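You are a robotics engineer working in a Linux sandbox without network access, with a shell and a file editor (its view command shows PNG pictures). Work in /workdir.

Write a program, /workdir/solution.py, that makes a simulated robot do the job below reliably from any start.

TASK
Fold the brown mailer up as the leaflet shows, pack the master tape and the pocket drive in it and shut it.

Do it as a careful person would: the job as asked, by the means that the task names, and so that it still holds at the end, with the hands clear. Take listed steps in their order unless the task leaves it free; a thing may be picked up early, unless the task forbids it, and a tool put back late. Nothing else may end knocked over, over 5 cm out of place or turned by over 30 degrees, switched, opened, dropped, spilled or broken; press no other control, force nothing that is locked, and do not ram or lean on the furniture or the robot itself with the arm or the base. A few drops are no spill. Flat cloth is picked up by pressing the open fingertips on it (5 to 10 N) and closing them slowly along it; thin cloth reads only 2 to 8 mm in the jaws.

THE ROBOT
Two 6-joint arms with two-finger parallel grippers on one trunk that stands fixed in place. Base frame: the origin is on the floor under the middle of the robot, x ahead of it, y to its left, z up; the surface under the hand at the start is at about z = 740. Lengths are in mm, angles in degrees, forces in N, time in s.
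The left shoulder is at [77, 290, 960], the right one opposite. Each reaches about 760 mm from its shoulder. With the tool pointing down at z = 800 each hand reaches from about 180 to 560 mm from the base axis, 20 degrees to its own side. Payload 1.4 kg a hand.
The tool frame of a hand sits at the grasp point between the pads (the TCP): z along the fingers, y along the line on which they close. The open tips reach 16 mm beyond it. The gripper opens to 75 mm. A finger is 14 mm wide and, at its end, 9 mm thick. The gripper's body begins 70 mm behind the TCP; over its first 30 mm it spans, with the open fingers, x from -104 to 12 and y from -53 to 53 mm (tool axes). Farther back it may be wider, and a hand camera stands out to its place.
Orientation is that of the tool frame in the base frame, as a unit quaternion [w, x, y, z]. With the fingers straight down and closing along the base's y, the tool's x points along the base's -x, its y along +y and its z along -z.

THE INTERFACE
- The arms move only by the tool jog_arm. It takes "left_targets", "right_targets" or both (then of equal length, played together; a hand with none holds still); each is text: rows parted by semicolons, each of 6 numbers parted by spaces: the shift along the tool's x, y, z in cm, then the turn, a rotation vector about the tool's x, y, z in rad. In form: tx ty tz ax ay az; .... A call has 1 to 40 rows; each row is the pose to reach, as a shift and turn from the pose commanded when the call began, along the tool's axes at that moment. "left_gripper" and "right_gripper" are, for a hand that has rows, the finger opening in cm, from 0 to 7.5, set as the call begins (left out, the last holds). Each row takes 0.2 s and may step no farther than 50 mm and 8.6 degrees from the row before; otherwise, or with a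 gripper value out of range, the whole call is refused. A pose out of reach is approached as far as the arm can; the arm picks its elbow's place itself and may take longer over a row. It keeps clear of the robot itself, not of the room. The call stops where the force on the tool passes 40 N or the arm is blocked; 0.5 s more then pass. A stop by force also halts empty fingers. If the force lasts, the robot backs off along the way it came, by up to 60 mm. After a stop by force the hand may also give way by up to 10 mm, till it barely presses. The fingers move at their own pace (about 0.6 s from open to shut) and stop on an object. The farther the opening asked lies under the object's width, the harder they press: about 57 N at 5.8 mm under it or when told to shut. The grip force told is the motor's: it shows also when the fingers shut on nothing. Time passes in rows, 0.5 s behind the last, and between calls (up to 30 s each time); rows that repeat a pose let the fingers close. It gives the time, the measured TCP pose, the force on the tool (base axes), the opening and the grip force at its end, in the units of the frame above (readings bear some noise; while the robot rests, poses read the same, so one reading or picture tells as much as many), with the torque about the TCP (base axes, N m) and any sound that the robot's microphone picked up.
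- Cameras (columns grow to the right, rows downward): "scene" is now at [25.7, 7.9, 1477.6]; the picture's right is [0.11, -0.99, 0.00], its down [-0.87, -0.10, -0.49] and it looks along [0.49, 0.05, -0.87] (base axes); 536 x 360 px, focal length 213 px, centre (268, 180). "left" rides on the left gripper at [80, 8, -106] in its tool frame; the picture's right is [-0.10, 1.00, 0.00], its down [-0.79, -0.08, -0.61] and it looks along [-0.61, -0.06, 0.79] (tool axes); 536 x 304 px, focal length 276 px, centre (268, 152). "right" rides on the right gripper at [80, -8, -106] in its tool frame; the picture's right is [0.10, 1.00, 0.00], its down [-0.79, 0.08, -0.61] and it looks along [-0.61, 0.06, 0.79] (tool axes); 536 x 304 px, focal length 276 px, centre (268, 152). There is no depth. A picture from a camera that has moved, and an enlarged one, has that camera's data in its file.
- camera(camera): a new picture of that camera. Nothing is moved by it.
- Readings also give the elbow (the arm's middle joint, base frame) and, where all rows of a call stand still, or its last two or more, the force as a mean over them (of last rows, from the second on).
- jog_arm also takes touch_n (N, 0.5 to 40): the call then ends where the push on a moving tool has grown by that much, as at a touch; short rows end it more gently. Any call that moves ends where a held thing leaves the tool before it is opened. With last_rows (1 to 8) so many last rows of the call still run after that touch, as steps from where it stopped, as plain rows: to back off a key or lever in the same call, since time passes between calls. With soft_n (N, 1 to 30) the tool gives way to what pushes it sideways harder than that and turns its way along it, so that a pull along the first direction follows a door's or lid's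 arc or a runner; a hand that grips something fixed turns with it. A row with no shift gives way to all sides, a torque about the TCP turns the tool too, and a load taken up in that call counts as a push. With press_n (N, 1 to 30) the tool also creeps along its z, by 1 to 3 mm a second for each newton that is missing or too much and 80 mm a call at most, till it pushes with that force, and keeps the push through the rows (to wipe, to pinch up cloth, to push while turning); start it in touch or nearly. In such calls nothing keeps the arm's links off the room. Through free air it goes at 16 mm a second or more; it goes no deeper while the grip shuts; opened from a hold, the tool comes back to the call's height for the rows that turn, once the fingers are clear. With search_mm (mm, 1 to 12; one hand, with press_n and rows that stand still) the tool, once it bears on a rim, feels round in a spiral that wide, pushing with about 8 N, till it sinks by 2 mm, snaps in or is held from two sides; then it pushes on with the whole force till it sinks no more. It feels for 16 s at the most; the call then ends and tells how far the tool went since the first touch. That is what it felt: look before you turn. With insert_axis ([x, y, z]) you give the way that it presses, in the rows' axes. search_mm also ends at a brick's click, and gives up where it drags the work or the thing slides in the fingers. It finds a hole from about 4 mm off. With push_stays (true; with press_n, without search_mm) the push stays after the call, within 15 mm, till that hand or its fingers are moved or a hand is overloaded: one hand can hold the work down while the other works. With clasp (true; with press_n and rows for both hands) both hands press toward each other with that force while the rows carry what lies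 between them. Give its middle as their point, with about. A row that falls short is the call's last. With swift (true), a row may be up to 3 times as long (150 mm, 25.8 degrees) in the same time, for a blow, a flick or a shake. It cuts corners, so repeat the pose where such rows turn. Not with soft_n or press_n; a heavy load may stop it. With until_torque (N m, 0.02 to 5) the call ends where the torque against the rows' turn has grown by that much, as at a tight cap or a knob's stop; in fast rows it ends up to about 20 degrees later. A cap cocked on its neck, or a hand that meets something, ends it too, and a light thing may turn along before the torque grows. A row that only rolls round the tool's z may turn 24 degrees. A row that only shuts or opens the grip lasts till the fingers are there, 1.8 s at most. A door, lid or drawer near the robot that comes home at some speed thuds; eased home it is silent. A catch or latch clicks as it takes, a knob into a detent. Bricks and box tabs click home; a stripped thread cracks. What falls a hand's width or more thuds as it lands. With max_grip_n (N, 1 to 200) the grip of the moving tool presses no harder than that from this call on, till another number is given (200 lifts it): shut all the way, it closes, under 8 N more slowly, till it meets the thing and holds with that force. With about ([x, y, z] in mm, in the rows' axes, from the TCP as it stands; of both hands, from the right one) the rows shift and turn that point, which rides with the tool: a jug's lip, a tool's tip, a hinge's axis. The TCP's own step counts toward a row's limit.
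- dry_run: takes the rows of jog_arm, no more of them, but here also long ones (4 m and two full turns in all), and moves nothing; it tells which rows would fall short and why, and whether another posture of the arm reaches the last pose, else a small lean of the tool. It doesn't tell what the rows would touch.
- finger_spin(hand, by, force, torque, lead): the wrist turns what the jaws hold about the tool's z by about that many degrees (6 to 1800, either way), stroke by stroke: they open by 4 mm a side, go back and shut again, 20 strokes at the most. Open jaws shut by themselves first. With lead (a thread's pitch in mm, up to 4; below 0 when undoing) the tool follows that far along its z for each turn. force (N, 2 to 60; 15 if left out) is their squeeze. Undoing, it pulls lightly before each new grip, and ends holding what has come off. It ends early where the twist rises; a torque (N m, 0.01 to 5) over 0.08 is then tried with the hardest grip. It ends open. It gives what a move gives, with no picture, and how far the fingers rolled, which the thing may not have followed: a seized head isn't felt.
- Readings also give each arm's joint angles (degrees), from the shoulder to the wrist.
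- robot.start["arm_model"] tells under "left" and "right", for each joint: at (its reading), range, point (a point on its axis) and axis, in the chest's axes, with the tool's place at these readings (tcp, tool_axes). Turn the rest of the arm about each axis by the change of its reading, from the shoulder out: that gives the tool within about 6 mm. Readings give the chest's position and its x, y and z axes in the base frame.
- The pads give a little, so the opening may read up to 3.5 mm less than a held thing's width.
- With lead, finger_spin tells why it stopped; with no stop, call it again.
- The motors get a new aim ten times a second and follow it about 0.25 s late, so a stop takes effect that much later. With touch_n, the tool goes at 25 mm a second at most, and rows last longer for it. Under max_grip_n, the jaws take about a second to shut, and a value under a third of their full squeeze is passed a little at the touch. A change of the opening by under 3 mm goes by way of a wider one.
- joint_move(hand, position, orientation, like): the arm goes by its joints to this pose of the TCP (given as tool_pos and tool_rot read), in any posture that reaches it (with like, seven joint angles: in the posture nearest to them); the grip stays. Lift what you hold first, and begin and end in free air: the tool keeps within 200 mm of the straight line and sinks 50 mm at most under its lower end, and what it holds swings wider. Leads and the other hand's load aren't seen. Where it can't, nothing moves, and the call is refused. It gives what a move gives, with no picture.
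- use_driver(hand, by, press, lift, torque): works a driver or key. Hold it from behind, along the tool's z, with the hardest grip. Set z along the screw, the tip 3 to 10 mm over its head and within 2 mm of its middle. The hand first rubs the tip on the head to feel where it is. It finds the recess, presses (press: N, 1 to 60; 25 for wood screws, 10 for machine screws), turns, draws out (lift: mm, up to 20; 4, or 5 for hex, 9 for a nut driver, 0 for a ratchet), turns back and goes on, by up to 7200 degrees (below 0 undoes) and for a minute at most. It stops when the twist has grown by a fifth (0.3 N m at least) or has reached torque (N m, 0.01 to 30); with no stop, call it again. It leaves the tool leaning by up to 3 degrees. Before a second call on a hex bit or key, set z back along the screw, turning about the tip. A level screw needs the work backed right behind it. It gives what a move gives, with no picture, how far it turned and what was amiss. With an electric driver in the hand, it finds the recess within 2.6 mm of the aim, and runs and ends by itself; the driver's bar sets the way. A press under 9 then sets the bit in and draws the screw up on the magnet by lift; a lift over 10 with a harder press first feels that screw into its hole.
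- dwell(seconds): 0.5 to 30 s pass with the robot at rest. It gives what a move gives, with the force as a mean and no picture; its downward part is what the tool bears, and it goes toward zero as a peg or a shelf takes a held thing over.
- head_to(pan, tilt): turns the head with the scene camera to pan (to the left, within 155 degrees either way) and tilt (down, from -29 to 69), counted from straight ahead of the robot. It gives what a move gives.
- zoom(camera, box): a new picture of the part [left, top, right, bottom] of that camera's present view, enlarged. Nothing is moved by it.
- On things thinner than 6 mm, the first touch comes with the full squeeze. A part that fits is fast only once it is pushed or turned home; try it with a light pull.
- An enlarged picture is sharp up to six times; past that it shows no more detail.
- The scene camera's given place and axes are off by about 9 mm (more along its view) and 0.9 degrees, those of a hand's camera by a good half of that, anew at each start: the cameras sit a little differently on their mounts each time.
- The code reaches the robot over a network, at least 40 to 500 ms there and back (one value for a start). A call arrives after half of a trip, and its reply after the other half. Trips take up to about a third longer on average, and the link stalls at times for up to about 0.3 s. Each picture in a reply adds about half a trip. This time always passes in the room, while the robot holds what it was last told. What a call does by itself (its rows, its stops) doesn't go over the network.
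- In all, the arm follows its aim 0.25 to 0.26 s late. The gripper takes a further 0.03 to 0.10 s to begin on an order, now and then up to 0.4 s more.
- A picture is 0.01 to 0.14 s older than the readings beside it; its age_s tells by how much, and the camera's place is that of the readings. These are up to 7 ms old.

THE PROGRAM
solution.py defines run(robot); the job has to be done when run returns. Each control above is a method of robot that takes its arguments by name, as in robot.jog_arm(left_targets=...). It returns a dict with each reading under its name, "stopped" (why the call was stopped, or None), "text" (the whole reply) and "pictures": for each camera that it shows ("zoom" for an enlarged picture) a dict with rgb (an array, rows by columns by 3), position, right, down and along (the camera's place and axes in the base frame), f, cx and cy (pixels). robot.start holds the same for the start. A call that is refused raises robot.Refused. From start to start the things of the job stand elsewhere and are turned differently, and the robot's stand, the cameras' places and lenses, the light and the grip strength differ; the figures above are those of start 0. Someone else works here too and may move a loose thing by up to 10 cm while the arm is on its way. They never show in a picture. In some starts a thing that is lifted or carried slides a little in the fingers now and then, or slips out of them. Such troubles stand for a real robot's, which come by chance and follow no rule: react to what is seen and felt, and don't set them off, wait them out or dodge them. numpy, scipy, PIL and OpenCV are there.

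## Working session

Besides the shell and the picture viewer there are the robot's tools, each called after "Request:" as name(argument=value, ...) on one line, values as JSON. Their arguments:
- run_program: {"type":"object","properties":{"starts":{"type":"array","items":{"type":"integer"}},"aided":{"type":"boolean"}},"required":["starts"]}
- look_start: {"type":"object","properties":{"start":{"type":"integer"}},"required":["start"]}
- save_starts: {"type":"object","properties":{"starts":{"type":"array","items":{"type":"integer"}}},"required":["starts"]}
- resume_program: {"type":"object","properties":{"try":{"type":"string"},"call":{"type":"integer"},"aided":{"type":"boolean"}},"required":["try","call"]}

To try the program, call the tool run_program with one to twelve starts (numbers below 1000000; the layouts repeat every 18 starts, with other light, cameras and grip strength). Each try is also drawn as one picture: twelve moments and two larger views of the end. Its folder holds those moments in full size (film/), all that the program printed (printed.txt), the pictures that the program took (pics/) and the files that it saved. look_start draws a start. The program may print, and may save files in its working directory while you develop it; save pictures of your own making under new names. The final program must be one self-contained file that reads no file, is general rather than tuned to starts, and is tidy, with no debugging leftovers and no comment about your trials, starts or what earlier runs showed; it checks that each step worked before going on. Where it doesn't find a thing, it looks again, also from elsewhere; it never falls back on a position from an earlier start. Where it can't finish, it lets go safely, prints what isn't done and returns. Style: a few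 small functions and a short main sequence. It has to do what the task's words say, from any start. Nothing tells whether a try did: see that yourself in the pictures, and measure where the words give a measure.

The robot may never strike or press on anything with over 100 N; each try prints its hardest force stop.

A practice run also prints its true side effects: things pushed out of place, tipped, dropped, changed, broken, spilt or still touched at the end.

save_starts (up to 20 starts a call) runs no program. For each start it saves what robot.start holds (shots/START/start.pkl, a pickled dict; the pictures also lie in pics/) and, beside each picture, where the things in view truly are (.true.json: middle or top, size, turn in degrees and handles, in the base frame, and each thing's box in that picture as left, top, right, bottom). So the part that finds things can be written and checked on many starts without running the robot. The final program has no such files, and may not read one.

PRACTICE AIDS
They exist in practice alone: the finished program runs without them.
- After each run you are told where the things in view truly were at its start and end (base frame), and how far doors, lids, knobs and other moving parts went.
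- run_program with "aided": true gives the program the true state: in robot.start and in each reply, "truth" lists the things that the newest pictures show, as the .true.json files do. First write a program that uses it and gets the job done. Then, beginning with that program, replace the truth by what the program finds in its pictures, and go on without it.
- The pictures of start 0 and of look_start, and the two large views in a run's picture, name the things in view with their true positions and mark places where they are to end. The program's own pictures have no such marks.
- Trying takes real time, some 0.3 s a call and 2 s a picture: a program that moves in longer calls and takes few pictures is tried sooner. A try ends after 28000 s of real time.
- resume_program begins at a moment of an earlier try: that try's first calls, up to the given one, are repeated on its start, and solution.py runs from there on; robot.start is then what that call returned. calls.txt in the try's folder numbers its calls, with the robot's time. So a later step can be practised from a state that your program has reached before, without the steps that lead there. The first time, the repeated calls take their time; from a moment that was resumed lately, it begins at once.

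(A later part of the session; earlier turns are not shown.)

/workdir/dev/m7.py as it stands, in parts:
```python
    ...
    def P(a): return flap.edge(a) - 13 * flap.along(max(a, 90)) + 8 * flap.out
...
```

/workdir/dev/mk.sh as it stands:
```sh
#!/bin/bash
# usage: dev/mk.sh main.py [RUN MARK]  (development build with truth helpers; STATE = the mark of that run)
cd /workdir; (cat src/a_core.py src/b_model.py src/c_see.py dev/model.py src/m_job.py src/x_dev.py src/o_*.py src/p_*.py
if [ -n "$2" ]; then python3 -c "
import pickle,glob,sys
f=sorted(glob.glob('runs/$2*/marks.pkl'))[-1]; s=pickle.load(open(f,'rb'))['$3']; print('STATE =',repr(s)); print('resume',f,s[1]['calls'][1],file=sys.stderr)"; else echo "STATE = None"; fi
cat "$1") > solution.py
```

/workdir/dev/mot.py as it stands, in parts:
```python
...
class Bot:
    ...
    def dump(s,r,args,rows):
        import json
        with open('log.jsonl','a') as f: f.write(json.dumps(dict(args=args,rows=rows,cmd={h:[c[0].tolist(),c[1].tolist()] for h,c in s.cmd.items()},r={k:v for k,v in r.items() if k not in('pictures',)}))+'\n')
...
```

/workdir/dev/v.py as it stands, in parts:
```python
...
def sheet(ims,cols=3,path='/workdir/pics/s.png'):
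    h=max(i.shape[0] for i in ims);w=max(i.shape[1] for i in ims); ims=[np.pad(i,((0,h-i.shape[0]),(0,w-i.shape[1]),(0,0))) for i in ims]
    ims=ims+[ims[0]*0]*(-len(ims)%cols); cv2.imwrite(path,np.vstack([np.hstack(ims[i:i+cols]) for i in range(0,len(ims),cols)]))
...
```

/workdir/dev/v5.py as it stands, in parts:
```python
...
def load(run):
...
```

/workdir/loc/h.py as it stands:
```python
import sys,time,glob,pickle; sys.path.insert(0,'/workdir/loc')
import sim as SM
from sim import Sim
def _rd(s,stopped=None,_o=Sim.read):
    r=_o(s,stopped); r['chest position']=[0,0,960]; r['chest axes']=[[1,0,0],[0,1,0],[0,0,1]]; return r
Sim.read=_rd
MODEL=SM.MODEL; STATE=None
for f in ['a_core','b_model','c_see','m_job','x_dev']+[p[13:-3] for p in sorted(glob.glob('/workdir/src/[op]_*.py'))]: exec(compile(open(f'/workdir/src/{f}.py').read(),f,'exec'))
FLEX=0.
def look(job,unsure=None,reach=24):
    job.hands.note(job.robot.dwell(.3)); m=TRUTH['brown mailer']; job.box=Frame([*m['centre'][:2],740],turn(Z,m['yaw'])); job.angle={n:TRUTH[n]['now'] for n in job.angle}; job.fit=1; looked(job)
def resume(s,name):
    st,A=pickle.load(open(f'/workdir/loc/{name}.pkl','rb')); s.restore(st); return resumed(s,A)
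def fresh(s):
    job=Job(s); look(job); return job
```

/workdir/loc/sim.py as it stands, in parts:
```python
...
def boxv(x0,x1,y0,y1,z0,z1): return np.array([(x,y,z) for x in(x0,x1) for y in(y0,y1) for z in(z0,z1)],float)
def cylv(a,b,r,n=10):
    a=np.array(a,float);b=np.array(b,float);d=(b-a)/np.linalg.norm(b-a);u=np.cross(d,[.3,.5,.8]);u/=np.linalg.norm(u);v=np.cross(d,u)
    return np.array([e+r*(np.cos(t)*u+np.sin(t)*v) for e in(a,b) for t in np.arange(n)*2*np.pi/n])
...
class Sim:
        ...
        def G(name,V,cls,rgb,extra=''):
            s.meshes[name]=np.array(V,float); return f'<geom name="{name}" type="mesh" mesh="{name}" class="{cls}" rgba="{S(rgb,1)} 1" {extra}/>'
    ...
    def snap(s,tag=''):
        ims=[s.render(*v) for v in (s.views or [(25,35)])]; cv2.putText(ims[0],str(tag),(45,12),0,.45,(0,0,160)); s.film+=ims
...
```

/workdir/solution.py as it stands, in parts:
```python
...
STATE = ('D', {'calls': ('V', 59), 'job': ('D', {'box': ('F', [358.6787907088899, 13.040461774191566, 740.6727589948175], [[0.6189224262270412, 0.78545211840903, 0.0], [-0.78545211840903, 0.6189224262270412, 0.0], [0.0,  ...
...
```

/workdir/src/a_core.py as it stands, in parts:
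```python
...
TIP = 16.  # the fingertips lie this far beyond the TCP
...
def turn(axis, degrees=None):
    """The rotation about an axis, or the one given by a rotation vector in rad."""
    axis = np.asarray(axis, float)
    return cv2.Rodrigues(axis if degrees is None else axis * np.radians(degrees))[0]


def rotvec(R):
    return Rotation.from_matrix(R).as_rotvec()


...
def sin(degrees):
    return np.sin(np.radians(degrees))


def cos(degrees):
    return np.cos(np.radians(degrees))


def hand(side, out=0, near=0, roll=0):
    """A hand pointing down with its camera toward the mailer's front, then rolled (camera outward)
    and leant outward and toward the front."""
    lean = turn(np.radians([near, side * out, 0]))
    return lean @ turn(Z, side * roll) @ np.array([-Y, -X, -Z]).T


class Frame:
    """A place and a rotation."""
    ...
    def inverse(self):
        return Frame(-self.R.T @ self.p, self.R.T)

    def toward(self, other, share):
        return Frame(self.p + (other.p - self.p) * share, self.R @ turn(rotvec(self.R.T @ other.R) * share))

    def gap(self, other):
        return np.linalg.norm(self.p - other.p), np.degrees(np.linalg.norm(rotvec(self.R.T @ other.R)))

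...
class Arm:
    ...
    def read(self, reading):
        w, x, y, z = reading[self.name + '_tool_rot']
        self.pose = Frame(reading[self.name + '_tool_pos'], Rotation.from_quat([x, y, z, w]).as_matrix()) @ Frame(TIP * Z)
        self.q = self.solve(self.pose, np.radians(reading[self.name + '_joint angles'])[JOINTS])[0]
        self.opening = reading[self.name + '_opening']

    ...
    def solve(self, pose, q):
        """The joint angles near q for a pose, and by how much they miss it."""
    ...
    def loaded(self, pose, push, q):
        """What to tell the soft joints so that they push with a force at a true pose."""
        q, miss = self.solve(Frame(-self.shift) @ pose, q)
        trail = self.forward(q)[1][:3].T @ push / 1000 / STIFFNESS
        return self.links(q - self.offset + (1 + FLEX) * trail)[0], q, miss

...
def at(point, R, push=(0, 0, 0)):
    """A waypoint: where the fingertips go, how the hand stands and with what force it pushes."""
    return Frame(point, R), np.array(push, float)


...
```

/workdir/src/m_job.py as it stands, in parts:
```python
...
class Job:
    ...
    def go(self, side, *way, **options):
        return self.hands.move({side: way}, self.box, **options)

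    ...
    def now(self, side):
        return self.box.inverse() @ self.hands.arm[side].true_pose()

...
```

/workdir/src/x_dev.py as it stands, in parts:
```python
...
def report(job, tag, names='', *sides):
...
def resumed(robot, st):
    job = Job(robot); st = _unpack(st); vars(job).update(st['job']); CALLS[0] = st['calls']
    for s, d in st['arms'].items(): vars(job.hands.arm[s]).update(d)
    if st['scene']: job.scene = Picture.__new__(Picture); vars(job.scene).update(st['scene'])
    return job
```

```bash
cd /workdir
cat > dev/m8.py <<'EOF'
import re
def probe(job, s, a, b):
    arm = job.hands.arm[s]; T = Frame(-TIP * Z)
    poses = [arm.loaded(job.box @ a.toward(b, t), np.zeros(3), arm.q)[0] for t in np.linspace(0, 1, 31)]
    up = Frame(arm.sent.p + 100 * Z, arm.sent.R)
    steps = [(arm.sent @ T).inverse() @ p @ T for p in [up, Frame(poses[0].p * (1, 1, 0) + up.p * Z, poses[0].R)] + poses]
    r = job.robot.dry_run(**{arm.name + '_targets': '; '.join('%.3f %.3f %.3f %.5f %.5f %.5f' % (*s.p / 10, *rotvec(s.R)) for s in steps)})
    m = re.search(r'\(row (\d+): ([^;]*); short by ([\d.]+) mm', r['text'])
    if not m: return None, r['text'][:100]
    i = int(m[1]) - 3
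    hit = a.toward(b, i / 30 - float(m[3]) / a.gap(b)[0])
    OUT.append(dict(side=s, q=arm.solve(arm.loaded(job.box @ hit, np.zeros(3), arm.q)[0], arm.q)[0], why=m[2], i=i, other=job.hands.arm[-s].q, sent=job.hands.arm[-s].solve(job.hands.arm[-s].sent, job.hands.arm[-s].q)[0]))
    return hit.p, m[2][-12:], i
OUT = []
def run(robot):
    job = resumed(robot, STATE)
    R = hand(1, roll=-90)
    job.go(1, at((26, -135, 100), R))
    for k in range(2):
        for z in (0, 30, 60, 100, 150):
            print(k, z, probe(job, 1, Frame((26, -100, z), R), Frame((26, 120, z), R)))
        if k == 0: p = job.now(-1); job.go(-1, at(p.p, p.R)); report(job, 'un', '', -1)
    job.go(-1, at((0, 20, 110), p.R), at((0, 0, 120), turn(Z, -38) @ hand(-1)))
    job.go(1, at((200, -135, 150), R))
    B = job.box; job.box = Frame(B.p, turn(Z, -90))
    job.go(1, at((220, 0, 150), hand(1)))
    for rl, ol in ((0, 0), (90, 0), (90, 30), (0, 30)):
        job.go(-1, at((0, 0, 120), hand(-1, roll=rl, out=ol)))
        for rr, orr in ((0, 0), (90, 0), (-90, 0), (90, 30), (0, 30)):
            for dy, dz in ((0, 0), (0, 60), (0, -60), (-60, 0)):
                R = hand(1, roll=rr, out=orr)
                print(rl, ol, rr, orr, dy, dz, probe(job, 1, Frame((260, dy, 120 + dz), R), Frame((-40, dy, 120 + dz), R)))
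    pickle.dump(OUT, open('guard.pkl', 'wb'))
EOF
dev/mk.sh dev/m8.py 029 one
```

```text
resume runs/029_start12/marks.pkl 59
```

Request:
resume_program(try="029_start12", call=59, aided=true)

```text
start 12: the program ran to its end; ended at 202 s after 99 calls; force stops 0; side effects: none; picture: runs/031_start12/film.png
truly, at the start (base frame, mm): brown mailer middle [378.0, 2.0, 741.0], turned -80.0 degrees; master tape middle [363.0, -278.0, 748.0], turned -73.0 degrees; brown mailer inside top [382.0, 3.0, 743.0], turned -80.0 degrees; pocket drive middle [552.0, -222.0, 748.0], turned 9.0 degrees; brown mailer left outer wall middle [358.0, 114.0, 741.0], turned to -0.0 degrees (shut 90.0, open 0.0); brown mailer left front ear middle [280.0, 89.0, 741.0], turned to -0.0 degrees (shut 90.0, open 0.0); brown mailer left wall top middle [352.0, 148.0, 741.0], turned to -0.0 degrees (shut 90.0, open 0.0); brown mailer left inner wall middle [346.0, 180.0, 741.0], turned to -0.0 degrees (shut 90.0, open 0.0); brown mailer front wall middle [298.0, -12.0, 741.0], turned to 0.0 degrees (shut 90.0, open 0.0); brown mailer left back ear middle [439.0, 117.0, 741.0], turned to 0.0 degrees (shut 90.0, open 0.0); brown mailer back wall middle [459.0, 17.0, 741.0], turned to -0.0 degrees (shut 90.0, open 0.0); brown mailer right inner wall middle [410.0, -176.0, 741.0], turned to -0.0 degrees (shut 90.0, open 0.0); brown mailer right front ear middle [317.0, -113.0, 741.0], turned to -0.0 degrees (shut 90.0, open 0.0); brown mailer right wall top middle [404.0, -143.0, 741.0], turned to -0.0 degrees (shut 90.0, open 0.0); brown mailer right outer wall middle [398.0, -110.0, 741.0], turned to -0.0 degrees (shut 90.0, open 0.0); brown mailer left lid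 wing middle [521.0, 124.0, 741.0], turned to 0.0 degrees (shut 90.0, open 0.0)
truly, at the end (base frame, mm): brown mailer middle [365.0, 12.0, 742.0], turned -52.0 degrees; master tape middle [363.0, -278.0, 748.0], turned -73.0 degrees; brown mailer inside top [368.0, 14.0, 743.0], turned -52.0 degrees; pocket drive middle [552.0, -222.0, 748.0], turned 9.0 degrees; brown mailer front wall middle [303.0, -36.0, 755.0], turned to 26.2 degrees (shut 90.0, open 0.0); brown mailer back wall middle [430.0, 62.0, 741.0], turned to 0.1 degrees (shut 90.0, open 0.0); brown mailer left outer wall middle [295.0, 102.0, 742.0], turned to 0.0 degrees (shut 90.0, open 0.0); brown mailer left front ear middle [241.0, 46.0, 754.0], turned to 0.0 degrees (shut 90.0, open 0.0); brown mailer left back ear middle [366.0, 142.0, 742.0], turned to 0.4 degrees (shut 90.0, open 0.0); brown mailer right outer wall middle [435.0, -78.0, 742.0], turned to 0.2 degrees (shut 90.0, open 0.0); brown mailer right front ear middle [366.0, -117.0, 754.0], turned to 0.1 degrees (shut 90.0, open 0.0); brown mailer right back ear middle [491.0, -20.0, 742.0], turned to 0.3 degrees (shut 90.0, open 0.0); brown mailer left wall top middle [275.0, 129.0, 742.0], turned to -0.0 degrees (shut 90.0, open 0.0); brown mailer right wall top middle [455.0, -105.0, 742.0], turned to -0.0 degrees (shut 90.0, open 0.0); brown mailer lid middle [494.0, 111.0, 742.0], turned to 0.0 degrees (shut 90.0, open 0.0); brown mailer right inner wall middle [475.0, -131.0, 742.0], turned to -0.0 degrees (shut 90.0, open 0.0)
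truly, parts that move: brown mailer left outer wall turns from 90 (shut) to 0 (open) degrees: -0 at the start, -0 to -0 on the way, 0 at the end; brown mailer left front ear turns from 90 (shut) to 0 (open) degrees: -0 at the start, -0 to -0 on the way, 0 at the end; brown mailer left wall top turns from 90 (shut) to 0 (open) degrees: -0 at the start, -0 to -0 on the way, -0 at the end; brown mailer left inner wall turns from 90 (shut) to 0 (open) degrees: -0 at the start, -0 to -0 on the way, -0 at the end; brown mailer front wall turns from 90 (shut) to 0 (open) degrees: 0 at the start, 0 to 26.2 on the way, 26.2 at the end; brown mailer left back ear turns from 90 (shut) to 0 (open) degrees: 0 at the start, 0 to 0.4 on the way, 0.4 at the end; brown mailer back wall turns from 90 (shut) to 0 (open) degrees: -0 at the start, -0 to 0.2 on the way, 0.1 at the end; brown mailer right inner wall turns from 90 (shut) to 0 (open) degrees: -0 at the start, -0 to -0 on the way, -0 at the end
   0., 120.]), 'he other arm', 19)
90 30 0 0 0 60 (array([ 78.,   0., 180.]), 'he other arm', 19)
90 30 0 0 0 -60 (array([82.,  0., 60.]), 'he other arm', 19)
90 30 0 0 -60 0 (array([102., -60., 120.]), 'he other arm', 17)
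90 30 90 0 0 0 (array([142.,   0., 120.]), 'he other arm', 13)
90 30 90 0 0 60 (array([139.,   0., 180.]), 'he other arm', 13)
90 30 90 0 0 -60 (array([145.,   0.,  60.]), 'he other arm', 12)
90 30 90 0 -60 0 (array([158., -60., 120.]), 'he other arm', 11)
90 30 -90 0 0 0 (array([108.,   0., 120.]), 'he shoulder)', 16)
90 30 -90 0 0 60 (array([115.,   0., 180.]), 'he other arm', 15)
90 30 -90 0 0 -60 (array([109.,   0.,  60.]), 'he shoulder)', 16)
90 30 -90 0 -60 0 (array([139., -60., 120.]), 'he shoulder)', 13)
90 30 90 30 0 0 (array([ 44.,   0., 120.]), 'he other arm', 22)
90 30 90 30 0 60 (array([ 61.,   0., 180.]), 'he other arm', 21)
90 30 90 30 0 -60 (array([47.,  0., 60.]), 'he other arm', 22)
90 30 90 30 -60 0 (array([ 41., -60., 120.]), 'he other arm', 23)
90 30 0 30 0 0 (array([-15.,   0., 120.]), 'he other arm', 28)
90 30 0 30 0 60 (array([  7.,   0., 180.]), 'he other arm', 26)
90 30 0 30 0 -60 (array([ 2.,  0., 60.]), 'he other arm', 27)
90 30 0 30 -60 0 (array([ 10., -60., 120.]), 'he other arm', 26)
0 30 0 0 0 0 (array([ 57.,   0., 120.]), 'he other arm', 21)
0 30 0 0 0 60 (array([ 44.,   0., 180.]), 'he other arm', 22)
0 30 0 0 0 -60 (array([64.,  0., 60.]), 'he other arm', 20)
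0 30 0 0 -60 0 (array([ 55., -60., 120.]), 'he other arm', 21)
0 30 90 0 0 0 (array([ 98.,   0., 120.]), 'he other arm', 17)
0 30 90 0 0 60 (array([ 91.,   0., 180.]), 'he other arm', 18)
0 30 90 0 0 -60 (array([130.,   0.,  60.]), 'he other arm', 14)
0 30 90 0 -60 0 (array([100., -60., 120.]), 'he other arm', 17)
0 30 -90 0 0 0 (array([108.,   0., 120.]), 'he shoulder)', 16)
0 30 -90 0 0 60 (array([109.,   0., 180.]), 'he shoulder)', 16)
0 30 -90 0 0 -60 (array([109.,   0.,  60.]), 'he shoulder)', 16)
0 30 -90 0 -60 0 (array([139., -60., 120.]), 'he shoulder)', 13)
0 30 90 30 0 0 (array([ -1.,   0., 120.]), 'he other arm', 27)
0 30 90 30 0 60 (array([  5.,   0., 180.]), 'he other arm', 26)
0 30 90 30 0 -60 (array([22.,  0., 60.]), 'he other arm', 25)
0 30 90 30 -60 0 (array([-12., -60., 120.]), 'he other arm', 28)
0 30 0 30 0 0 (array([-36.,   0., 120.]), 'he other arm', 30)
0 30 0 30 0 60 (array([-28.,   0., 180.]), 'he other arm', 30)
0 30 0 30 0 -60 (array([-28.,   0.,  60.]), 'he other arm', 30)
0 30 0 30 -60 0 (None, 'every row is in reach')
```

```bash
cd /workdir && head -50 runs/031_start12/printed.txt | cut -c1-160
```

```text
0 0 (array([ 26., -62.,   0.]), 'he other arm', 6)
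0 30 (array([ 26. , -48.3,  30. ]), 'he other arm', 8)
0 60 (array([ 26. , -26.3,  60. ]), 'he other arm', 11)
0 100 (array([ 26. ,  -5.3, 100. ]), 'he other arm', 14)
0 150 (array([ 26. , -28.3, 150. ]), 'he other arm', 11)
un        #61 t=127 box [365  12 742] -52/0  L [ 2.  21.   7.4] F [ 0.3 -0.3 -1.3] op 0.2
1 0 (array([ 26. , -57.7,   0. ]), 'he other arm', 7)
1 30 (array([ 26. , -54.7,  30. ]), 'he other arm', 7)
1 60 (array([ 26. , -52.7,  60. ]), 'he other arm', 7)
1 100 (array([ 26. , -29.7, 100. ]), 'he other arm', 10)
1 150 (array([ 26.,   1., 150.]), 'he other arm', 15)
0 0 0 0 0 0 (array([146.,   0., 120.]), 'he other arm', 12)
0 0 0 0 0 60 (array([139.,   0., 180.]), 'he other arm', 13)
0 0 0 0 0 -60 (array([131.,   0.,  60.]), 'he other arm', 14)
0 0 0 0 -60 0 (array([145., -60., 120.]), 'he other arm', 12)
0 0 90 0 0 0 (array([195.,   0., 120.]), 'he other arm', 7)
0 0 90 0 0 60 (array([190.,   0., 180.]), 'he other arm', 8)
0 0 90 0 0 -60 (array([181.,   0.,  60.]), 'he other arm', 9)
0 0 90 0 -60 0 (array([166., -60., 120.]), 'he other arm', 10)
0 0 -90 0 0 0 (array([116.,   0., 120.]), 'he other arm', 15)
0 0 -90 0 0 60 (array([135.,   0., 180.]), 'he other arm', 13)
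0 0 -90 0 0 -60 (array([109.,   0.,  60.]), 'he shoulder)', 16)
0 0 -90 0 -60 0 (array([139., -60., 120.]), 'he shoulder)', 13)
0 0 90 30 0 0 (array([ 98.,   0., 120.]), 'he other arm', 17)
0 0 90 30 0 60 (array([ 90.,   0., 180.]), 'he other arm', 18)
0 0 90 30 0 -60 (array([85.,  0., 60.]), 'he other arm', 18)
0 0 90 30 -60 0 (array([ 65., -60., 120.]), 'he other arm', 20)
0 0 0 30 0 0 (array([ 55.,   0., 120.]), 'he other arm', 21)
0 0 0 30 0 60 (array([ 77.,   0., 180.]), 'he other arm', 19)
0 0 0 30 0 -60 (array([34.,  0., 60.]), 'he other arm', 23)
0 0 0 30 -60 0 (array([ 52., -60., 120.]), 'he other arm', 22)
90 0 0 0 0 0 (array([187.,   0., 120.]), 'he other arm', 8)
90 0 0 0 0 60 (array([187.,   0., 180.]), 'he other arm', 8)
90 0 0 0 0 -60 (array([198.,   0.,  60.]), 'he other arm', 7)
90 0 0 0 -60 0 (array([194., -60., 120.]), 'he other arm', 7)
90 0 90 0 0 0 (array([231.,   0., 120.]), 'he other arm', 4)
90 0 90 0 0 60 (array([237.,   0., 180.]), 'he other arm', 3)
90 0 90 0 0 -60 (array([230.,   0.,  60.]), 'he other arm', 4)
90 0 90 0 -60 0 (array([240., -60., 120.]), 'he other arm', 3)
90 0 -90 0 0 0 (array([168.,   0., 120.]), 'he other arm', 10)
90 0 -90 0 0 60 (array([230.,   0., 180.]), 'he other arm', 4)
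90 0 -90 0 0 -60 (array([143.,   0.,  60.]), 'he other arm', 13)
90 0 -90 0 -60 0 (array([152., -60., 120.]), 'he other arm', 12)
90 0 90 30 0 0 (array([142.,   0., 120.]), 'he other arm', 13)
90 0 90 30 0 60 (array([181.,   0., 180.]), 'he other arm', 9)
90 0 90 30 0 -60 (array([130.,   0.,  60.]), 'he other arm', 14)
90 0 90 30 -60 0 (array([144., -60., 120.]), 'he other arm', 12)
90 0 0 30 0 0 (array([101.,   0., 120.]), 'he other arm', 17)
90 0 0 30 0 60 (array([131.,   0., 180.]), 'he other arm', 14)
90 0 0 30 0 -60 (array([98.,  0., 60.]), 'he other arm', 17)
```

```bash
cd /workdir && cat > loc/g1.py <<'EOF'
exec(open('/workdir/loc/h.py').read())
import mujoco
s=Sim(); O=pickle.load(open('/workdir/runs/031_start12/guard.pkl','rb'))
d=mujoco.MjData(s.m); G={h:[i for i in range(s.m.ngeom) if s.m.geom(i).name.startswith(h+' ') and 'wall' not in s.m.geom(i).name and 'ear#' not in s.m.geom(i).name and 'wing' not in s.m.geom(i).name] for h in ('left','right')}
for o in O:
    if 'other' not in o['why']: continue
    d.qpos[:]=s.d.qpos; d.qpos[s.aq['right']]=o['q']; d.qpos[s.aq['left']]=o['sent']
    for h in G:
        for f in (1,-1): d.joint(f'{h} f{f}').qpos=0
    mujoco.mj_kinematics(s.m,d)
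    D=sorted((mujoco.mj_geomDistance(s.m,d,a,b,.2,None)*1000,s.m.geom(a).name[5:],s.m.geom(b).name[6:]) for a in G['left'] for b in G['right'])
    print(' | '.join('%3.0f %s/%s'%x for x in D[:2]))
EOF
python3 loc/g1.py | column -c 200
```

```text
bash: column: command not found
Exception ignored on flushing sys.stdout:
BrokenPipeError: [Errno 32] Broken pipe
```

```bash
cd /workdir && python3 loc/g1.py | paste - - | cut -c1-200
```

```text
  0 finger-1#2/finger1#0 |   0 forearm/stalk	  0 finger1#2/finger1#1 |   0 forearm/finger-1#2
  0 forearm/j5 |   0 j4/j4	  0 motor/finger-1#2 |  18 forearm/body
 43 forearm/body |  46 forearm/camera	  0 finger-1#1/finger1#2 |   0 finger-1#2/body
 29 j4/j5 |  32 body/body	 27 j4/j5 |  31 forearm/j5
  0 motor/finger-1#0 |   9 j4/j5	  0 j4/body |   0 j4/finger-1#2
 10 j5/j5 |  38 j5/motor	 12 j5/body |  15 j5/j5
  0 finger1#0/finger-1#1 |  11 j5/j4	  0 finger1#2/finger-1#2 |   7 j5/j5
  1 j5/j5 |  38 body/body	  0 motor/finger-1#2 |   9 j5/j5
  0 finger1#2/stalk |   0 motor/j5	 10 body/body |  19 motor/j5
 -5 motor/camera |  -4 body/camera	  8 motor/camera |  26 j4/camera
 -6 body/finger1#2 |  -5 body/finger-1#2	 -9 j5/body |   0 finger-1#1/finger-1#1
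 -2 body/body |   0 finger-1#2/body	-10 body/body |   0 j4/forearm
  0 finger-1#1/finger1#0 |   0 finger-1#2/finger-1#1	  0 body/finger-1#0 |   0 motor/finger-1#1
  0 finger-1#1/body |   0 j5/body	  0 body/finger1#2 |   0 finger-1#1/finger1#2
  0 j5/j5 |   0 motor/camera	  0 j5/finger-1#2 |   6 j5/body
 28 j5/j4 |  33 j5/forearm	  0 j4/j4 |   0 j5/j5
  0 finger1#2/body |   8 j5/j5	 -1 j5/body |  24 j5/j5
  4 j5/j4 |  26 finger-1#2/body	  0 body/body |   0 j5/j5
-14 motor/camera |  -7 body/camera	  6 j5/camera |  28 j5/stalk
-17 finger1#2/camera | -16 finger1#1/camera	 -3 body/camera |   0 finger-1#2/body
-22 body/finger1#2 | -22 body/finger-1#2	 -4 j5/body |   0 body/body
-19 finger-1#2/body | -17 finger1#2/body	-20 body/finger-1#2 |  -7 body/body
 -9 body/body |  -0 finger1#2/body	  9 j5/body |  18 finger1#2/finger1#0
 16 finger-1#2/body |  16 finger1#2/body	 -7 body/body |  -1 finger1#2/body
-14 finger1#2/body |  -0 finger1#1/body	-12 body/body |   0 body/finger1#2
  0 body/finger1#1 |   4 body/motor	  2 body/j5 |   3 finger-1#2/body
-13 finger-1#2/body | -11 finger1#2/body	-13 body/finger1#2 | -12 body/finger-1#2
  0 body/finger-1#2 |   0 finger-1#1/body	  0 finger-1#2/body |   0 body/j5
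  0 j4/motor |   0 j5/camera	-36 body/body | -36 finger1#2/body
-17 body/finger-1#2 | -17 body/finger-1#1	-26 finger-1#1/body | -26 finger1#1/body
-37 body/body | -20 finger-1#2/body	-23 finger1#1/body | -22 finger1#2/body
-20 body/body | -19 finger1#2/finger1#1	-12 finger1#1/body |  -9 finger1#0/body
-23 finger-1#2/body | -22 finger1#2/body	  0 finger-1#1/body |   0 finger-1#2/body
  0 body/body |   0 body/finger1#2	 -3 body/j5 |   0 finger-1#0/finger1#1
  0 finger-1#1/finger1#2 |   0 finger1#0/finger1#1	 -7 body/body |   0 body/finger-1#2
  0 j5/motor |   0 j5/stalk	  7 body/j5 |  16 finger-1#0/finger1#2
 -3 body/body |  12 finger-1#1/body	-39 body/finger-1#2 | -24 body/body
-10 body/finger-1#1 | -10 body/finger1#1	-24 finger-1#1/finger-1#2 | -17 finger-1#1/body
-11 body/body |   1 stalk/finger1#2	-27 finger1#1/finger1#1 | -26 body/body
-19 body/finger1#1 | -18 finger-1#1/finger-1#0	-26 finger-1#1/body | -12 finger1#1/body
```

```bash
cd /workdir && cat > loc/guard.py <<'EOF'
"""Model of the robot's self-collision guard (commanded poses)."""
import numpy as np
_n=1500; _i=np.arange(_n)+.5; _z=1-2*_i/_n; _a=np.pi*(1+5**.5)*_i
DIRS=np.c_[np.sqrt(1-_z*_z)*np.cos(_a),np.sqrt(1-_z*_z)*np.sin(_a),_z].astype('f')
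GP=dict(px=40,py=50,pz=75,cx=55,cy=20,mr=30,j5r=30,j5l=55,j4r=32,fr=32,cam=13,fx=66,m=10)
def gparts(k,q,side,P=GP,op=0):
    from sim import boxv,cylv,rot
    R=np.eye(3);t=np.zeros(3);L=[]
    for pt,ax,a in zip(k.pt,k.ax,q-k.at):
        r=rot(ax,a); t=t+R@(pt-r@pt); R=R@r; L.append((R,t))
    W=lambda i,V:np.array(V)@L[i][0].T+L[i][1]; T=lambda V:W(5,np.array(V,float)@k.R0.T+k.tcp); o=op/2
    return {'finger':T([(x,s*(y+o),z) for s in(1,-1) for x,y,z in((7,8,16),(-7,8,16),(8,18,-42),(-P['fx'],18,-42),(9,22,-70),(-P['fx']-8,22,-70))]),
     'carr':T(boxv(-44-P['cx'],-44+P['cx'],-P['cy']-o,P['cy']+o,-95,-70)),'plate':T(boxv(-44-P['px'],-44+P['px'],-P['py'],P['py'],-100,-P['pz'])),
     'motor':T(cylv((-44,0,-100),(-44,0,-195),P['mr'])),'cam':T(boxv(85-P['cam'],85+P['cam'],8*side-P['cam'],8*side+P['cam'],-116-P['cam'],-116+P['cam'])),'stalk':T(boxv(0,75,8*side-5,8*side+5,-125,-115)),
     'fore':W(2,cylv(k.pt[2],k.pt[3],P['fr'])),'j4':W(3,cylv(k.pt[3]-k.ax[3]*35,k.pt[3]+k.ax[3]*35,P['j4r'])),
     'j5':W(3,cylv(k.pt[4],k.pt[4]-k.ax[4]*P['j5l']*np.sign(k.ax[4]@(k.pt[5]-k.pt[4])),P['j5r']))}
def gdist(kin,ql,qr,P=GP,ops=(0,0)):
    A=gparts(kin['left'],ql,1,P,ops[0]);B=gparts(kin['right'],qr,-1,P,ops[1])
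    a=np.array([(v.astype('f')@DIRS.T).min(0) for v in A.values()]);b=np.array([(v.astype('f')@DIRS.T).max(0) for v in B.values()])
    D=(a[:,None]-b[None]).max(2); i,j=np.unravel_index(D.argmin(),D.shape)
    return float(D[i,j])-P['m'],list(A)[i]+'/'+list(B)[j]
EOF
cat > loc/g1.py <<'EOF'
exec(open('/workdir/loc/h.py').read())
from guard import *
from scipy.optimize import least_squares
s=Sim(); O=[o for o in pickle.load(open('/workdir/runs/031_start12/guard.pkl','rb')) if 'other' in o['why']]
K=list(GP); x0=np.array([GP[k] for k in K],float)
f=lambda x:np.r_[[gdist(s.kin,o['sent'],o['q'],dict(zip(K,x)))[0] for o in O],(x-x0)*.15]
r=least_squares(f,x0,diff_step=.03,loss='soft_l1',f_scale=3,max_nfev=15); P=dict(zip(K,r.x.round().tolist())); print(P)
print('; '.join('%.0f %s'%gdist(s.kin,o['sent'],o['q'],P) for o in O))
EOF
time python3 loc/g1.py
```

```text
{'px': 54.0, 'py': 68.0, 'pz': 57.0, 'cx': 83.0, 'cy': 26.0, 'mr': 74.0, 'j5r': 57.0, 'j5l': 74.0, 'j4r': 39.0, 'fr': 78.0, 'cam': 30.0, 'fx': 74.0, 'm': -46.0}
5 fore/j5; -7 fore/j5; -13 fore/j5; -3 fore/plate; 22 fore/plate; 1 motor/j5; 7 fore/j5; 4 fore/j5; -13 fore/j5; -2 fore/plate; 4 j5/j5; 3 j5/j5; 13 j5/j5; -0 j5/j5; -7 j5/j5; -3 j5/j5; 5 plate/j5; -2 motor/j5; -0 j5/j5; -10 motor/cam; -8 j5/j5; -0 j5/plate; 3 j5/j5; -10 motor/j5; 1 plate/plate; -1 j5/plate; 6 plate/motor; -2 plate/plate; 4 j5/motor; 4 j5/motor; 7 j5/fore; 4 j5/j5; -5 j5/motor; 1 j5/motor; 19 j5/j4; -6 j5/j5; 2 motor/cam; 2 j5/cam; -1 finger/cam; -6 j5/j5; -1 j5/motor; -0 j5/carr; 2 carr/motor; -6 j5/j5; 1 j5/motor; -2 j5/plate; 1 j5/fore; 1 carr/plate; 0 plate/motor; -9 j5/motor; 0 plate/motor; -5 j5/j5; -1 carr/motor; 5 j5/j5; 2 plate/j5; -2 carr/j5; 0 motor/cam; -6 plate/carr; 3 j5/carr; 3 plate/j5; -5 plate/carr; -5 plate/motor; 2 motor/plate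; 19 plate/motor; -7 carr/motor; -6 j5/j5; 3 j5/j5; 4 plate/j5; -3 motor/j5; 2 j5/j5; 4 j5/j5; -3 plate/j5; 9 motor/j5; -14 plate/plate; 4 plate/finger; 1 plate/j5; 3 motor/j5; -13 plate/plate; -1 motor/plate; -3 finger/plate
real	0m49.727s
user	0m49.494s
sys	0m0.208s
```

```bash
cd /workdir && python3 - <<'EOF'
s=open('/workdir/loc/guard.py').read()
s=s.replace("""    return {'finger':T([(x,s*(y+o),z) for s in(1,-1) for x,y,z in((7,8,16),(-7,8,16),(8,18,-42),(-P['fx'],18,-42),(9,22,-70),(-P['fx']-8,22,-70))]),
     'carr'""","""    return {'carr'""").replace("fx=66,","cz=70,").replace("-95,-70)","-95,-P['cz'])")
open('/workdir/loc/guard.py','w').write(s)
s=open('/workdir/loc/g1.py').read()
s=s.replace("(x-x0)*.15","(x-x0)*.4").replace("max_nfev=15","max_nfev=10")
open('/workdir/loc/g1.py','w').write(s)
EOF
time python3 loc/g1.py
```

```text
{'px': 42.0, 'py': 48.0, 'pz': 86.0, 'cx': 57.0, 'cy': 12.0, 'mr': 31.0, 'j5r': 38.0, 'j5l': 49.0, 'j4r': 35.0, 'fr': 60.0, 'cam': 11.0, 'cz': 81.0, 'm': 3.0}
4 fore/j5; -8 fore/j5; -14 fore/j5; -11 fore/plate; 18 fore/cam; 10 plate/j5; 6 fore/j5; 3 fore/j5; -14 fore/j5; -10 fore/plate; 1 j5/j5; 2 j5/plate; -3 j5/j4; -1 j5/j5; -8 j5/j5; -2 j5/j5; 4 plate/j5; 18 motor/j5; -6 motor/cam; 8 motor/cam; -8 j5/j5; -6 j5/plate; 3 j5/j5; -2 plate/plate; 1 j5/j5; -1 j5/plate; 8 plate/j5; -0 j5/j5; 11 j5/fore; -2 j5/plate; 6 j5/fore; 1 j5/j5; 2 j5/j5; 2 j5/carr; 0 j5/j4; -8 j5/j5; -14 motor/cam; -2 j5/cam; 1 j5/j4; -8 j5/j5; 6 carr/carr; 0 j5/carr; 5 j5/j4; -7 j5/j5; 1 carr/plate; 1 j5/plate; -3 j5/fore; -1 carr/plate; 8 j5/fore; 3 carr/plate; -4 j5/fore; -6 j5/j5; -2 j5/j5; -2 carr/carr; 8 plate/j5; -3 carr/j5; -0 j5/cam; -16 plate/carr; 2 j5/carr; 0 plate/j5; -19 plate/carr; -3 plate/plate; -0 carr/carr; 15 carr/fore; -2 j5/j5; -6 j5/j5; 3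 j5/j5; 1 plate/j5; 7 plate/j5; 0 j5/j5; 5 j5/j5; 6 plate/j5; 9 plate/j5; -18 plate/carr; 10 j5/plate; -0 plate/j5; -4 plate/plate; -15 plate/plate; -0 j5/plate; -0 plate/j5
real	0m33.119s
user	0m33.045s
sys	0m0.184s
```

```bash
cd /workdir && cat > loc/g2.py <<'EOF'
exec(open('/workdir/loc/h.py').read())
from guard import *
import mujoco
s=Sim(box=(365,12,-52)); O=[o for o in pickle.load(open('/workdir/runs/031_start12/guard.pkl','rb')) if 'other' in o['why']]
s.views=[(90,0,(0,0,120),560),(0,89,(0,0,120),560)]
for i in (1,3,6,9):
    o=O[i]; s.d.qpos[s.aq['right']]=o['q']; s.d.qpos[s.aq['left']]=o['sent']
    for h in('left','right'):
        for f in (1,-1): s.d.joint(f'{h} f{f}').qpos=0
    mujoco.mj_kinematics(s.m,s.d); s.snap(i); print(np.degrees(o['q']),np.degrees(o['sent']))
s.sheet(); k=s.kin['left']; print(k.pt,k.ax,k.tcp,np.degrees(k.at))
EOF
python3 loc/g2.py
```

```text
[ 35.6  37.2 101.1  43.1  89.8  88.5] [ 32.4  73.3  58.8  56.4  63.9 -25.9]
[35.9 39.3 79.9 62.2 89.8 88.8] [ 32.4  73.3  58.8  56.4  63.9 -25.9]
[ 35.6  36.1 103.1  42.3  89.8  88.5] [ 31.5  67.9  56.1  65.3  59.1 -24. ]
[35.9 38.7 69.3 73.4 89.8 88.8] [ 31.5  67.9  56.1  65.3  59.1 -24. ]
[[  60.   300.   919.1]
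 [  76.7  311.1  960. ]
 [  94.   322.6 1223.2]
 [ 303.9  462.4 1222.5]
 [ 337.2  484.6 1148.8]
 [ 304.3  463.2 1113.2]] [[ 0.   0.  -1. ]
 [-0.6  0.8  0. ]
 [-0.6  0.8  0. ]
 [-0.6  0.8  0. ]
 [ 0.8  0.6  0. ]
 [-0.  -0.   1. ]] [260.4 464.7 982.2] [-33.7   4.5  99.4  75.7  90.6 -33.6]
```

View /workdir/pics/s.png

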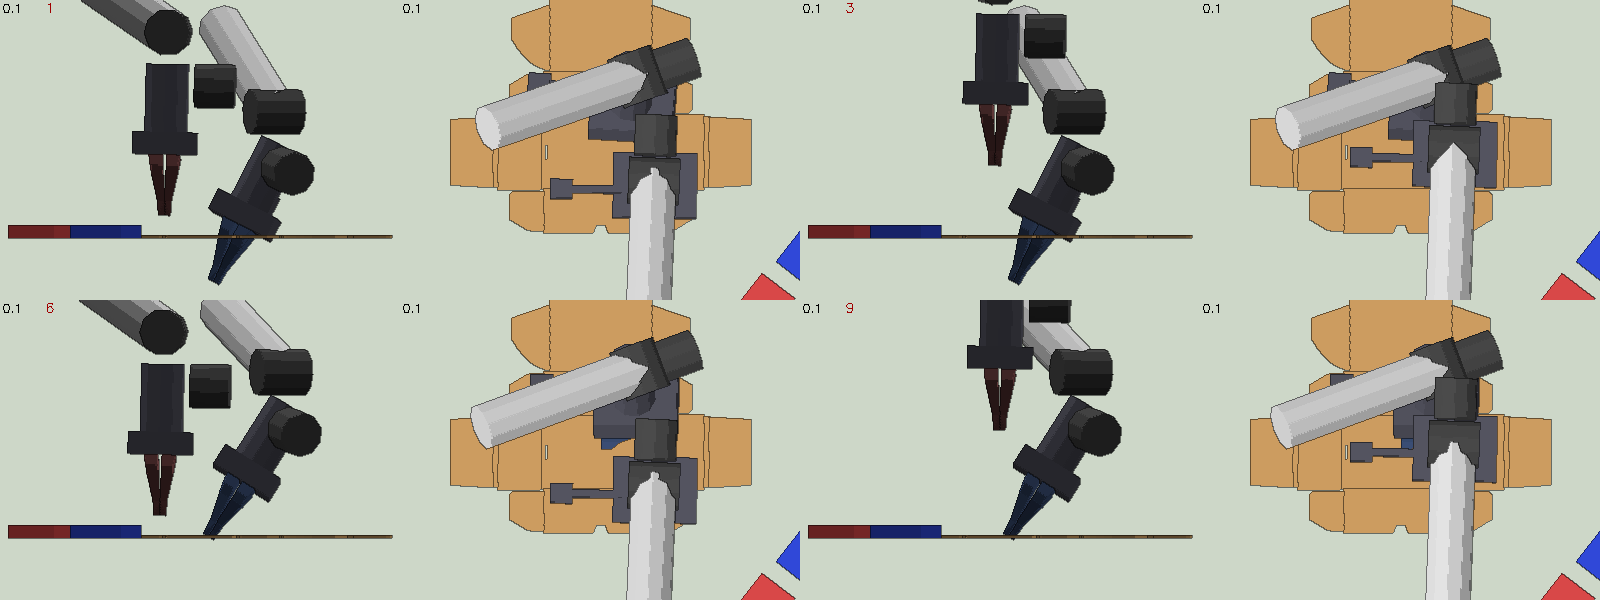

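```bash
cd /workdir && python3 - <<'EOF'
s=open('/workdir/loc/guard.py').read()
i=s.index("     'fore':"); j=s.index("def gdist")
s=s[:i]+"""     'fore':W(2,cylv(k.pt[2]+np.cross(k.ax[2],(k.pt[3]-k.pt[2])/252)*P['fo'],k.pt[3],P['fr'])),'j4':W(3,cylv(k.pt[3]-k.ax[3]*P['j4l'],k.pt[3]+k.ax[3]*P['j4l'],P['j4r'])),
     'j5':W(3,np.r_[cylv(k.pt[4],k.pt[4]-k.ax[4]*P['j5l']*np.sign(k.ax[4]@(k.pt[5]-k.pt[4])),P['j5r']),cylv(k.pt[3]-k.ax[3]*P['j4l'],k.pt[3]+k.ax[3]*P['j4l'],P['br'])])}
"""+s[j:]
s=s.replace("GP=dict(px=40,py=50,pz=75,cx=55,cy=20,mr=30,j5r=30,j5l=55,j4r=32,fr=32,cam=13,cz=70,m=10)","GP=dict(px=36,py=42,pz=88,cx=50,cy=12,mr=30,j5r=30,j5l=45,j4r=32,j4l=35,br=25,fo=1,fr=32,cam=11,cz=82,m=15)")
open('/workdir/loc/guard.py','w').write(s)
s=open('/workdir/loc/g1.py').read()
s=s.replace("diff_step=.03","jac=lambda x:np.array([(f(x+e)-f0)/1.5 for f0 in [f(x)] for e in np.eye(len(x))*1.5]).T").replace("(x-x0)*.4","(x-x0)*.2")
open('/workdir/loc/g1.py','w').write(s)
EOF
time python3 loc/g1.py
```

```text
{'px': 32.0, 'py': 54.0, 'pz': 96.0, 'cx': 60.0, 'cy': 24.0, 'mr': 20.0, 'j5r': 37.0, 'j5l': 45.0, 'j4r': 22.0, 'j4l': 50.0, 'br': 13.0, 'fo': 9.0, 'fr': 64.0, 'cam': 11.0, 'cz': 99.0, 'm': 2.0}
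5 fore/j5; -7 fore/j5; -14 fore/j5; -13 fore/plate; 16 fore/cam; 9 plate/j5; 7 fore/j5; 4 fore/j5; -13 fore/j5; -12 fore/plate; 2 j5/j5; 1 j5/plate; -10 j5/j5; 1 j5/j5; -3 j5/j5; 2 j5/j5; 2 plate/j5; 13 j5/j5; -4 plate/cam; 7 j5/cam; -3 j5/j5; -4 j5/carr; 5 plate/j5; 7 plate/plate; 0 j5/j5; -1 j5/plate; 4 j5/j5; -1 plate/plate; 11 j5/fore; -3 j5/plate; 7 j5/fore; 1 j5/j5; -0 j5/j5; -2 j5/carr; -7 j5/j5; -3 j5/j5; -7 plate/cam; -0 j5/cam; -5 j5/j5; -3 plate/cam; 5 j5/carr; 10 j5/carr; -6 j5/j5; -2 j5/j5; 0 carr/plate; 3 j5/plate; -2 j5/fore; -2 carr/plate; 7 j5/j5; 7 carr/plate; -2 j5/fore; 0 j5/j5; -0 j5/j5; 4 carr/carr; -0 carr/j5; -2 carr/j5; 2 j5/cam; -12 carr/carr; -2 j5/carr; 1 carr/j5; -7 plate/carr; 1 j5/j5; 0 j5/plate; 12 carr/fore; -0 carr/j5; -2 j5/j5; 9 j5/j5; 4 plate/j5; 5 plate/j5; 2 j5/j5; -0 j5/j5; 11 plate/j5; 7 plate/j5; -9 plate/carr; 7 j5/carr; -0 plate/j5; 1 plate/plate; -8 plate/plate; -2 j5/plate; 3 plate/j5
real	0m57.319s
user	0m57.262s
sys	0m0.140s
```

```bash
cd /workdir && python3 - <<'EOF'
s=open('/workdir/loc/guard.py').read()
s=s.replace("'j4':W(3,cylv(k.pt[3]-k.ax[3]*P['j4l'],k.pt[3]+k.ax[3]*P['j4l'],P['j4r']))","'j4':W(3,cylv(k.pt[3]-k.ax[3]*P['j4a'],k.pt[3]+k.ax[3]*P['j4b'],P['j4r']))")
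s=s.replace("j4l=35,","j4l=35,j4a=60,j4b=60,").replace("m=15","m=8").replace("pz=88","pz=90").replace("j5r=30","j5r=34")
open('/workdir/loc/guard.py','w').write(s)
s=open('/workdir/loc/g1.py').read()
s=s.replace("(x-x0)*.2","(x-x0)*np.array([3 if k=='fr' else .05 if k in('j4a','j4b') else .25 for k in K])")
open('/workdir/loc/g1.py','w').write(s)
EOF
time python3 loc/g1.py
```

```text
{'px': 33.0, 'py': 55.0, 'pz': 87.0, 'cx': 63.0, 'cy': 27.0, 'mr': 22.0, 'j5r': 39.0, 'j5l': 49.0, 'j4r': 23.0, 'j4l': 42.0, 'j4a': 74.0, 'j4b': 63.0, 'br': 37.0, 'fo': -7.0, 'fr': 32.0, 'cam': 14.0, 'cz': 90.0, 'm': -4.0}
-0 j4/j5; -12 j4/j5; 0 j5/j5; 7 j4/plate; 47 fore/cam; 8 j4/j5; 2 j4/j5; 0 j4/j5; -8 j4/j5; 1 j4/plate; 4 j5/j5; 2 j5/plate; -13 j5/j5; 3 j5/j5; -2 j5/j5; -1 j5/j5; 3 plate/j5; 4 j4/j5; -2 plate/cam; 1 j5/cam; -2 j5/j5; -2 j5/carr; 7 plate/j5; 1 j4/j5; 0 plate/plate; -1 j5/plate; -2 j5/j5; -2 plate/plate; 10 j5/j4; -2 j5/plate; 6 j5/j4; 4 j5/j5; 3 j5/j5; -1 j5/carr; -3 j5/j4; -2 j5/j5; -5 plate/cam; -0 j5/cam; -2 j5/j4; -2 j5/j5; 10 j5/carr; 6 j5/carr; -3 j5/j5; -1 j5/j5; 1 carr/plate; 0 j5/plate; -2 j5/j4; -5 carr/plate; 1 j5/j4; 5 carr/plate; -8 j5/j4; -1 j5/j5; -0 j5/j5; 6 carr/carr; 3 carr/j5; -3 carr/j5; 1 j5/cam; -12 carr/carr; -2 j5/carr; 3 carr/j5; -8 plate/carr; -0 plate/plate; 2 carr/plate; -0 carr/j4; -1 carr/j5; -1 j5/j5; 8 j5/j5; 5 plate/j5; 8 plate/j5; 3 j5/j5; -1 j5/j5; 7 plate/j5; 10 plate/j5; -11 plate/plate; 8 j5/carr; -1 plate/j5; -3 j4/j5; -12 plate/plate; 1 j5/plate; 5 plate/j5
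real	0m55.680s
user	0m55.543s
sys	0m0.186s
```

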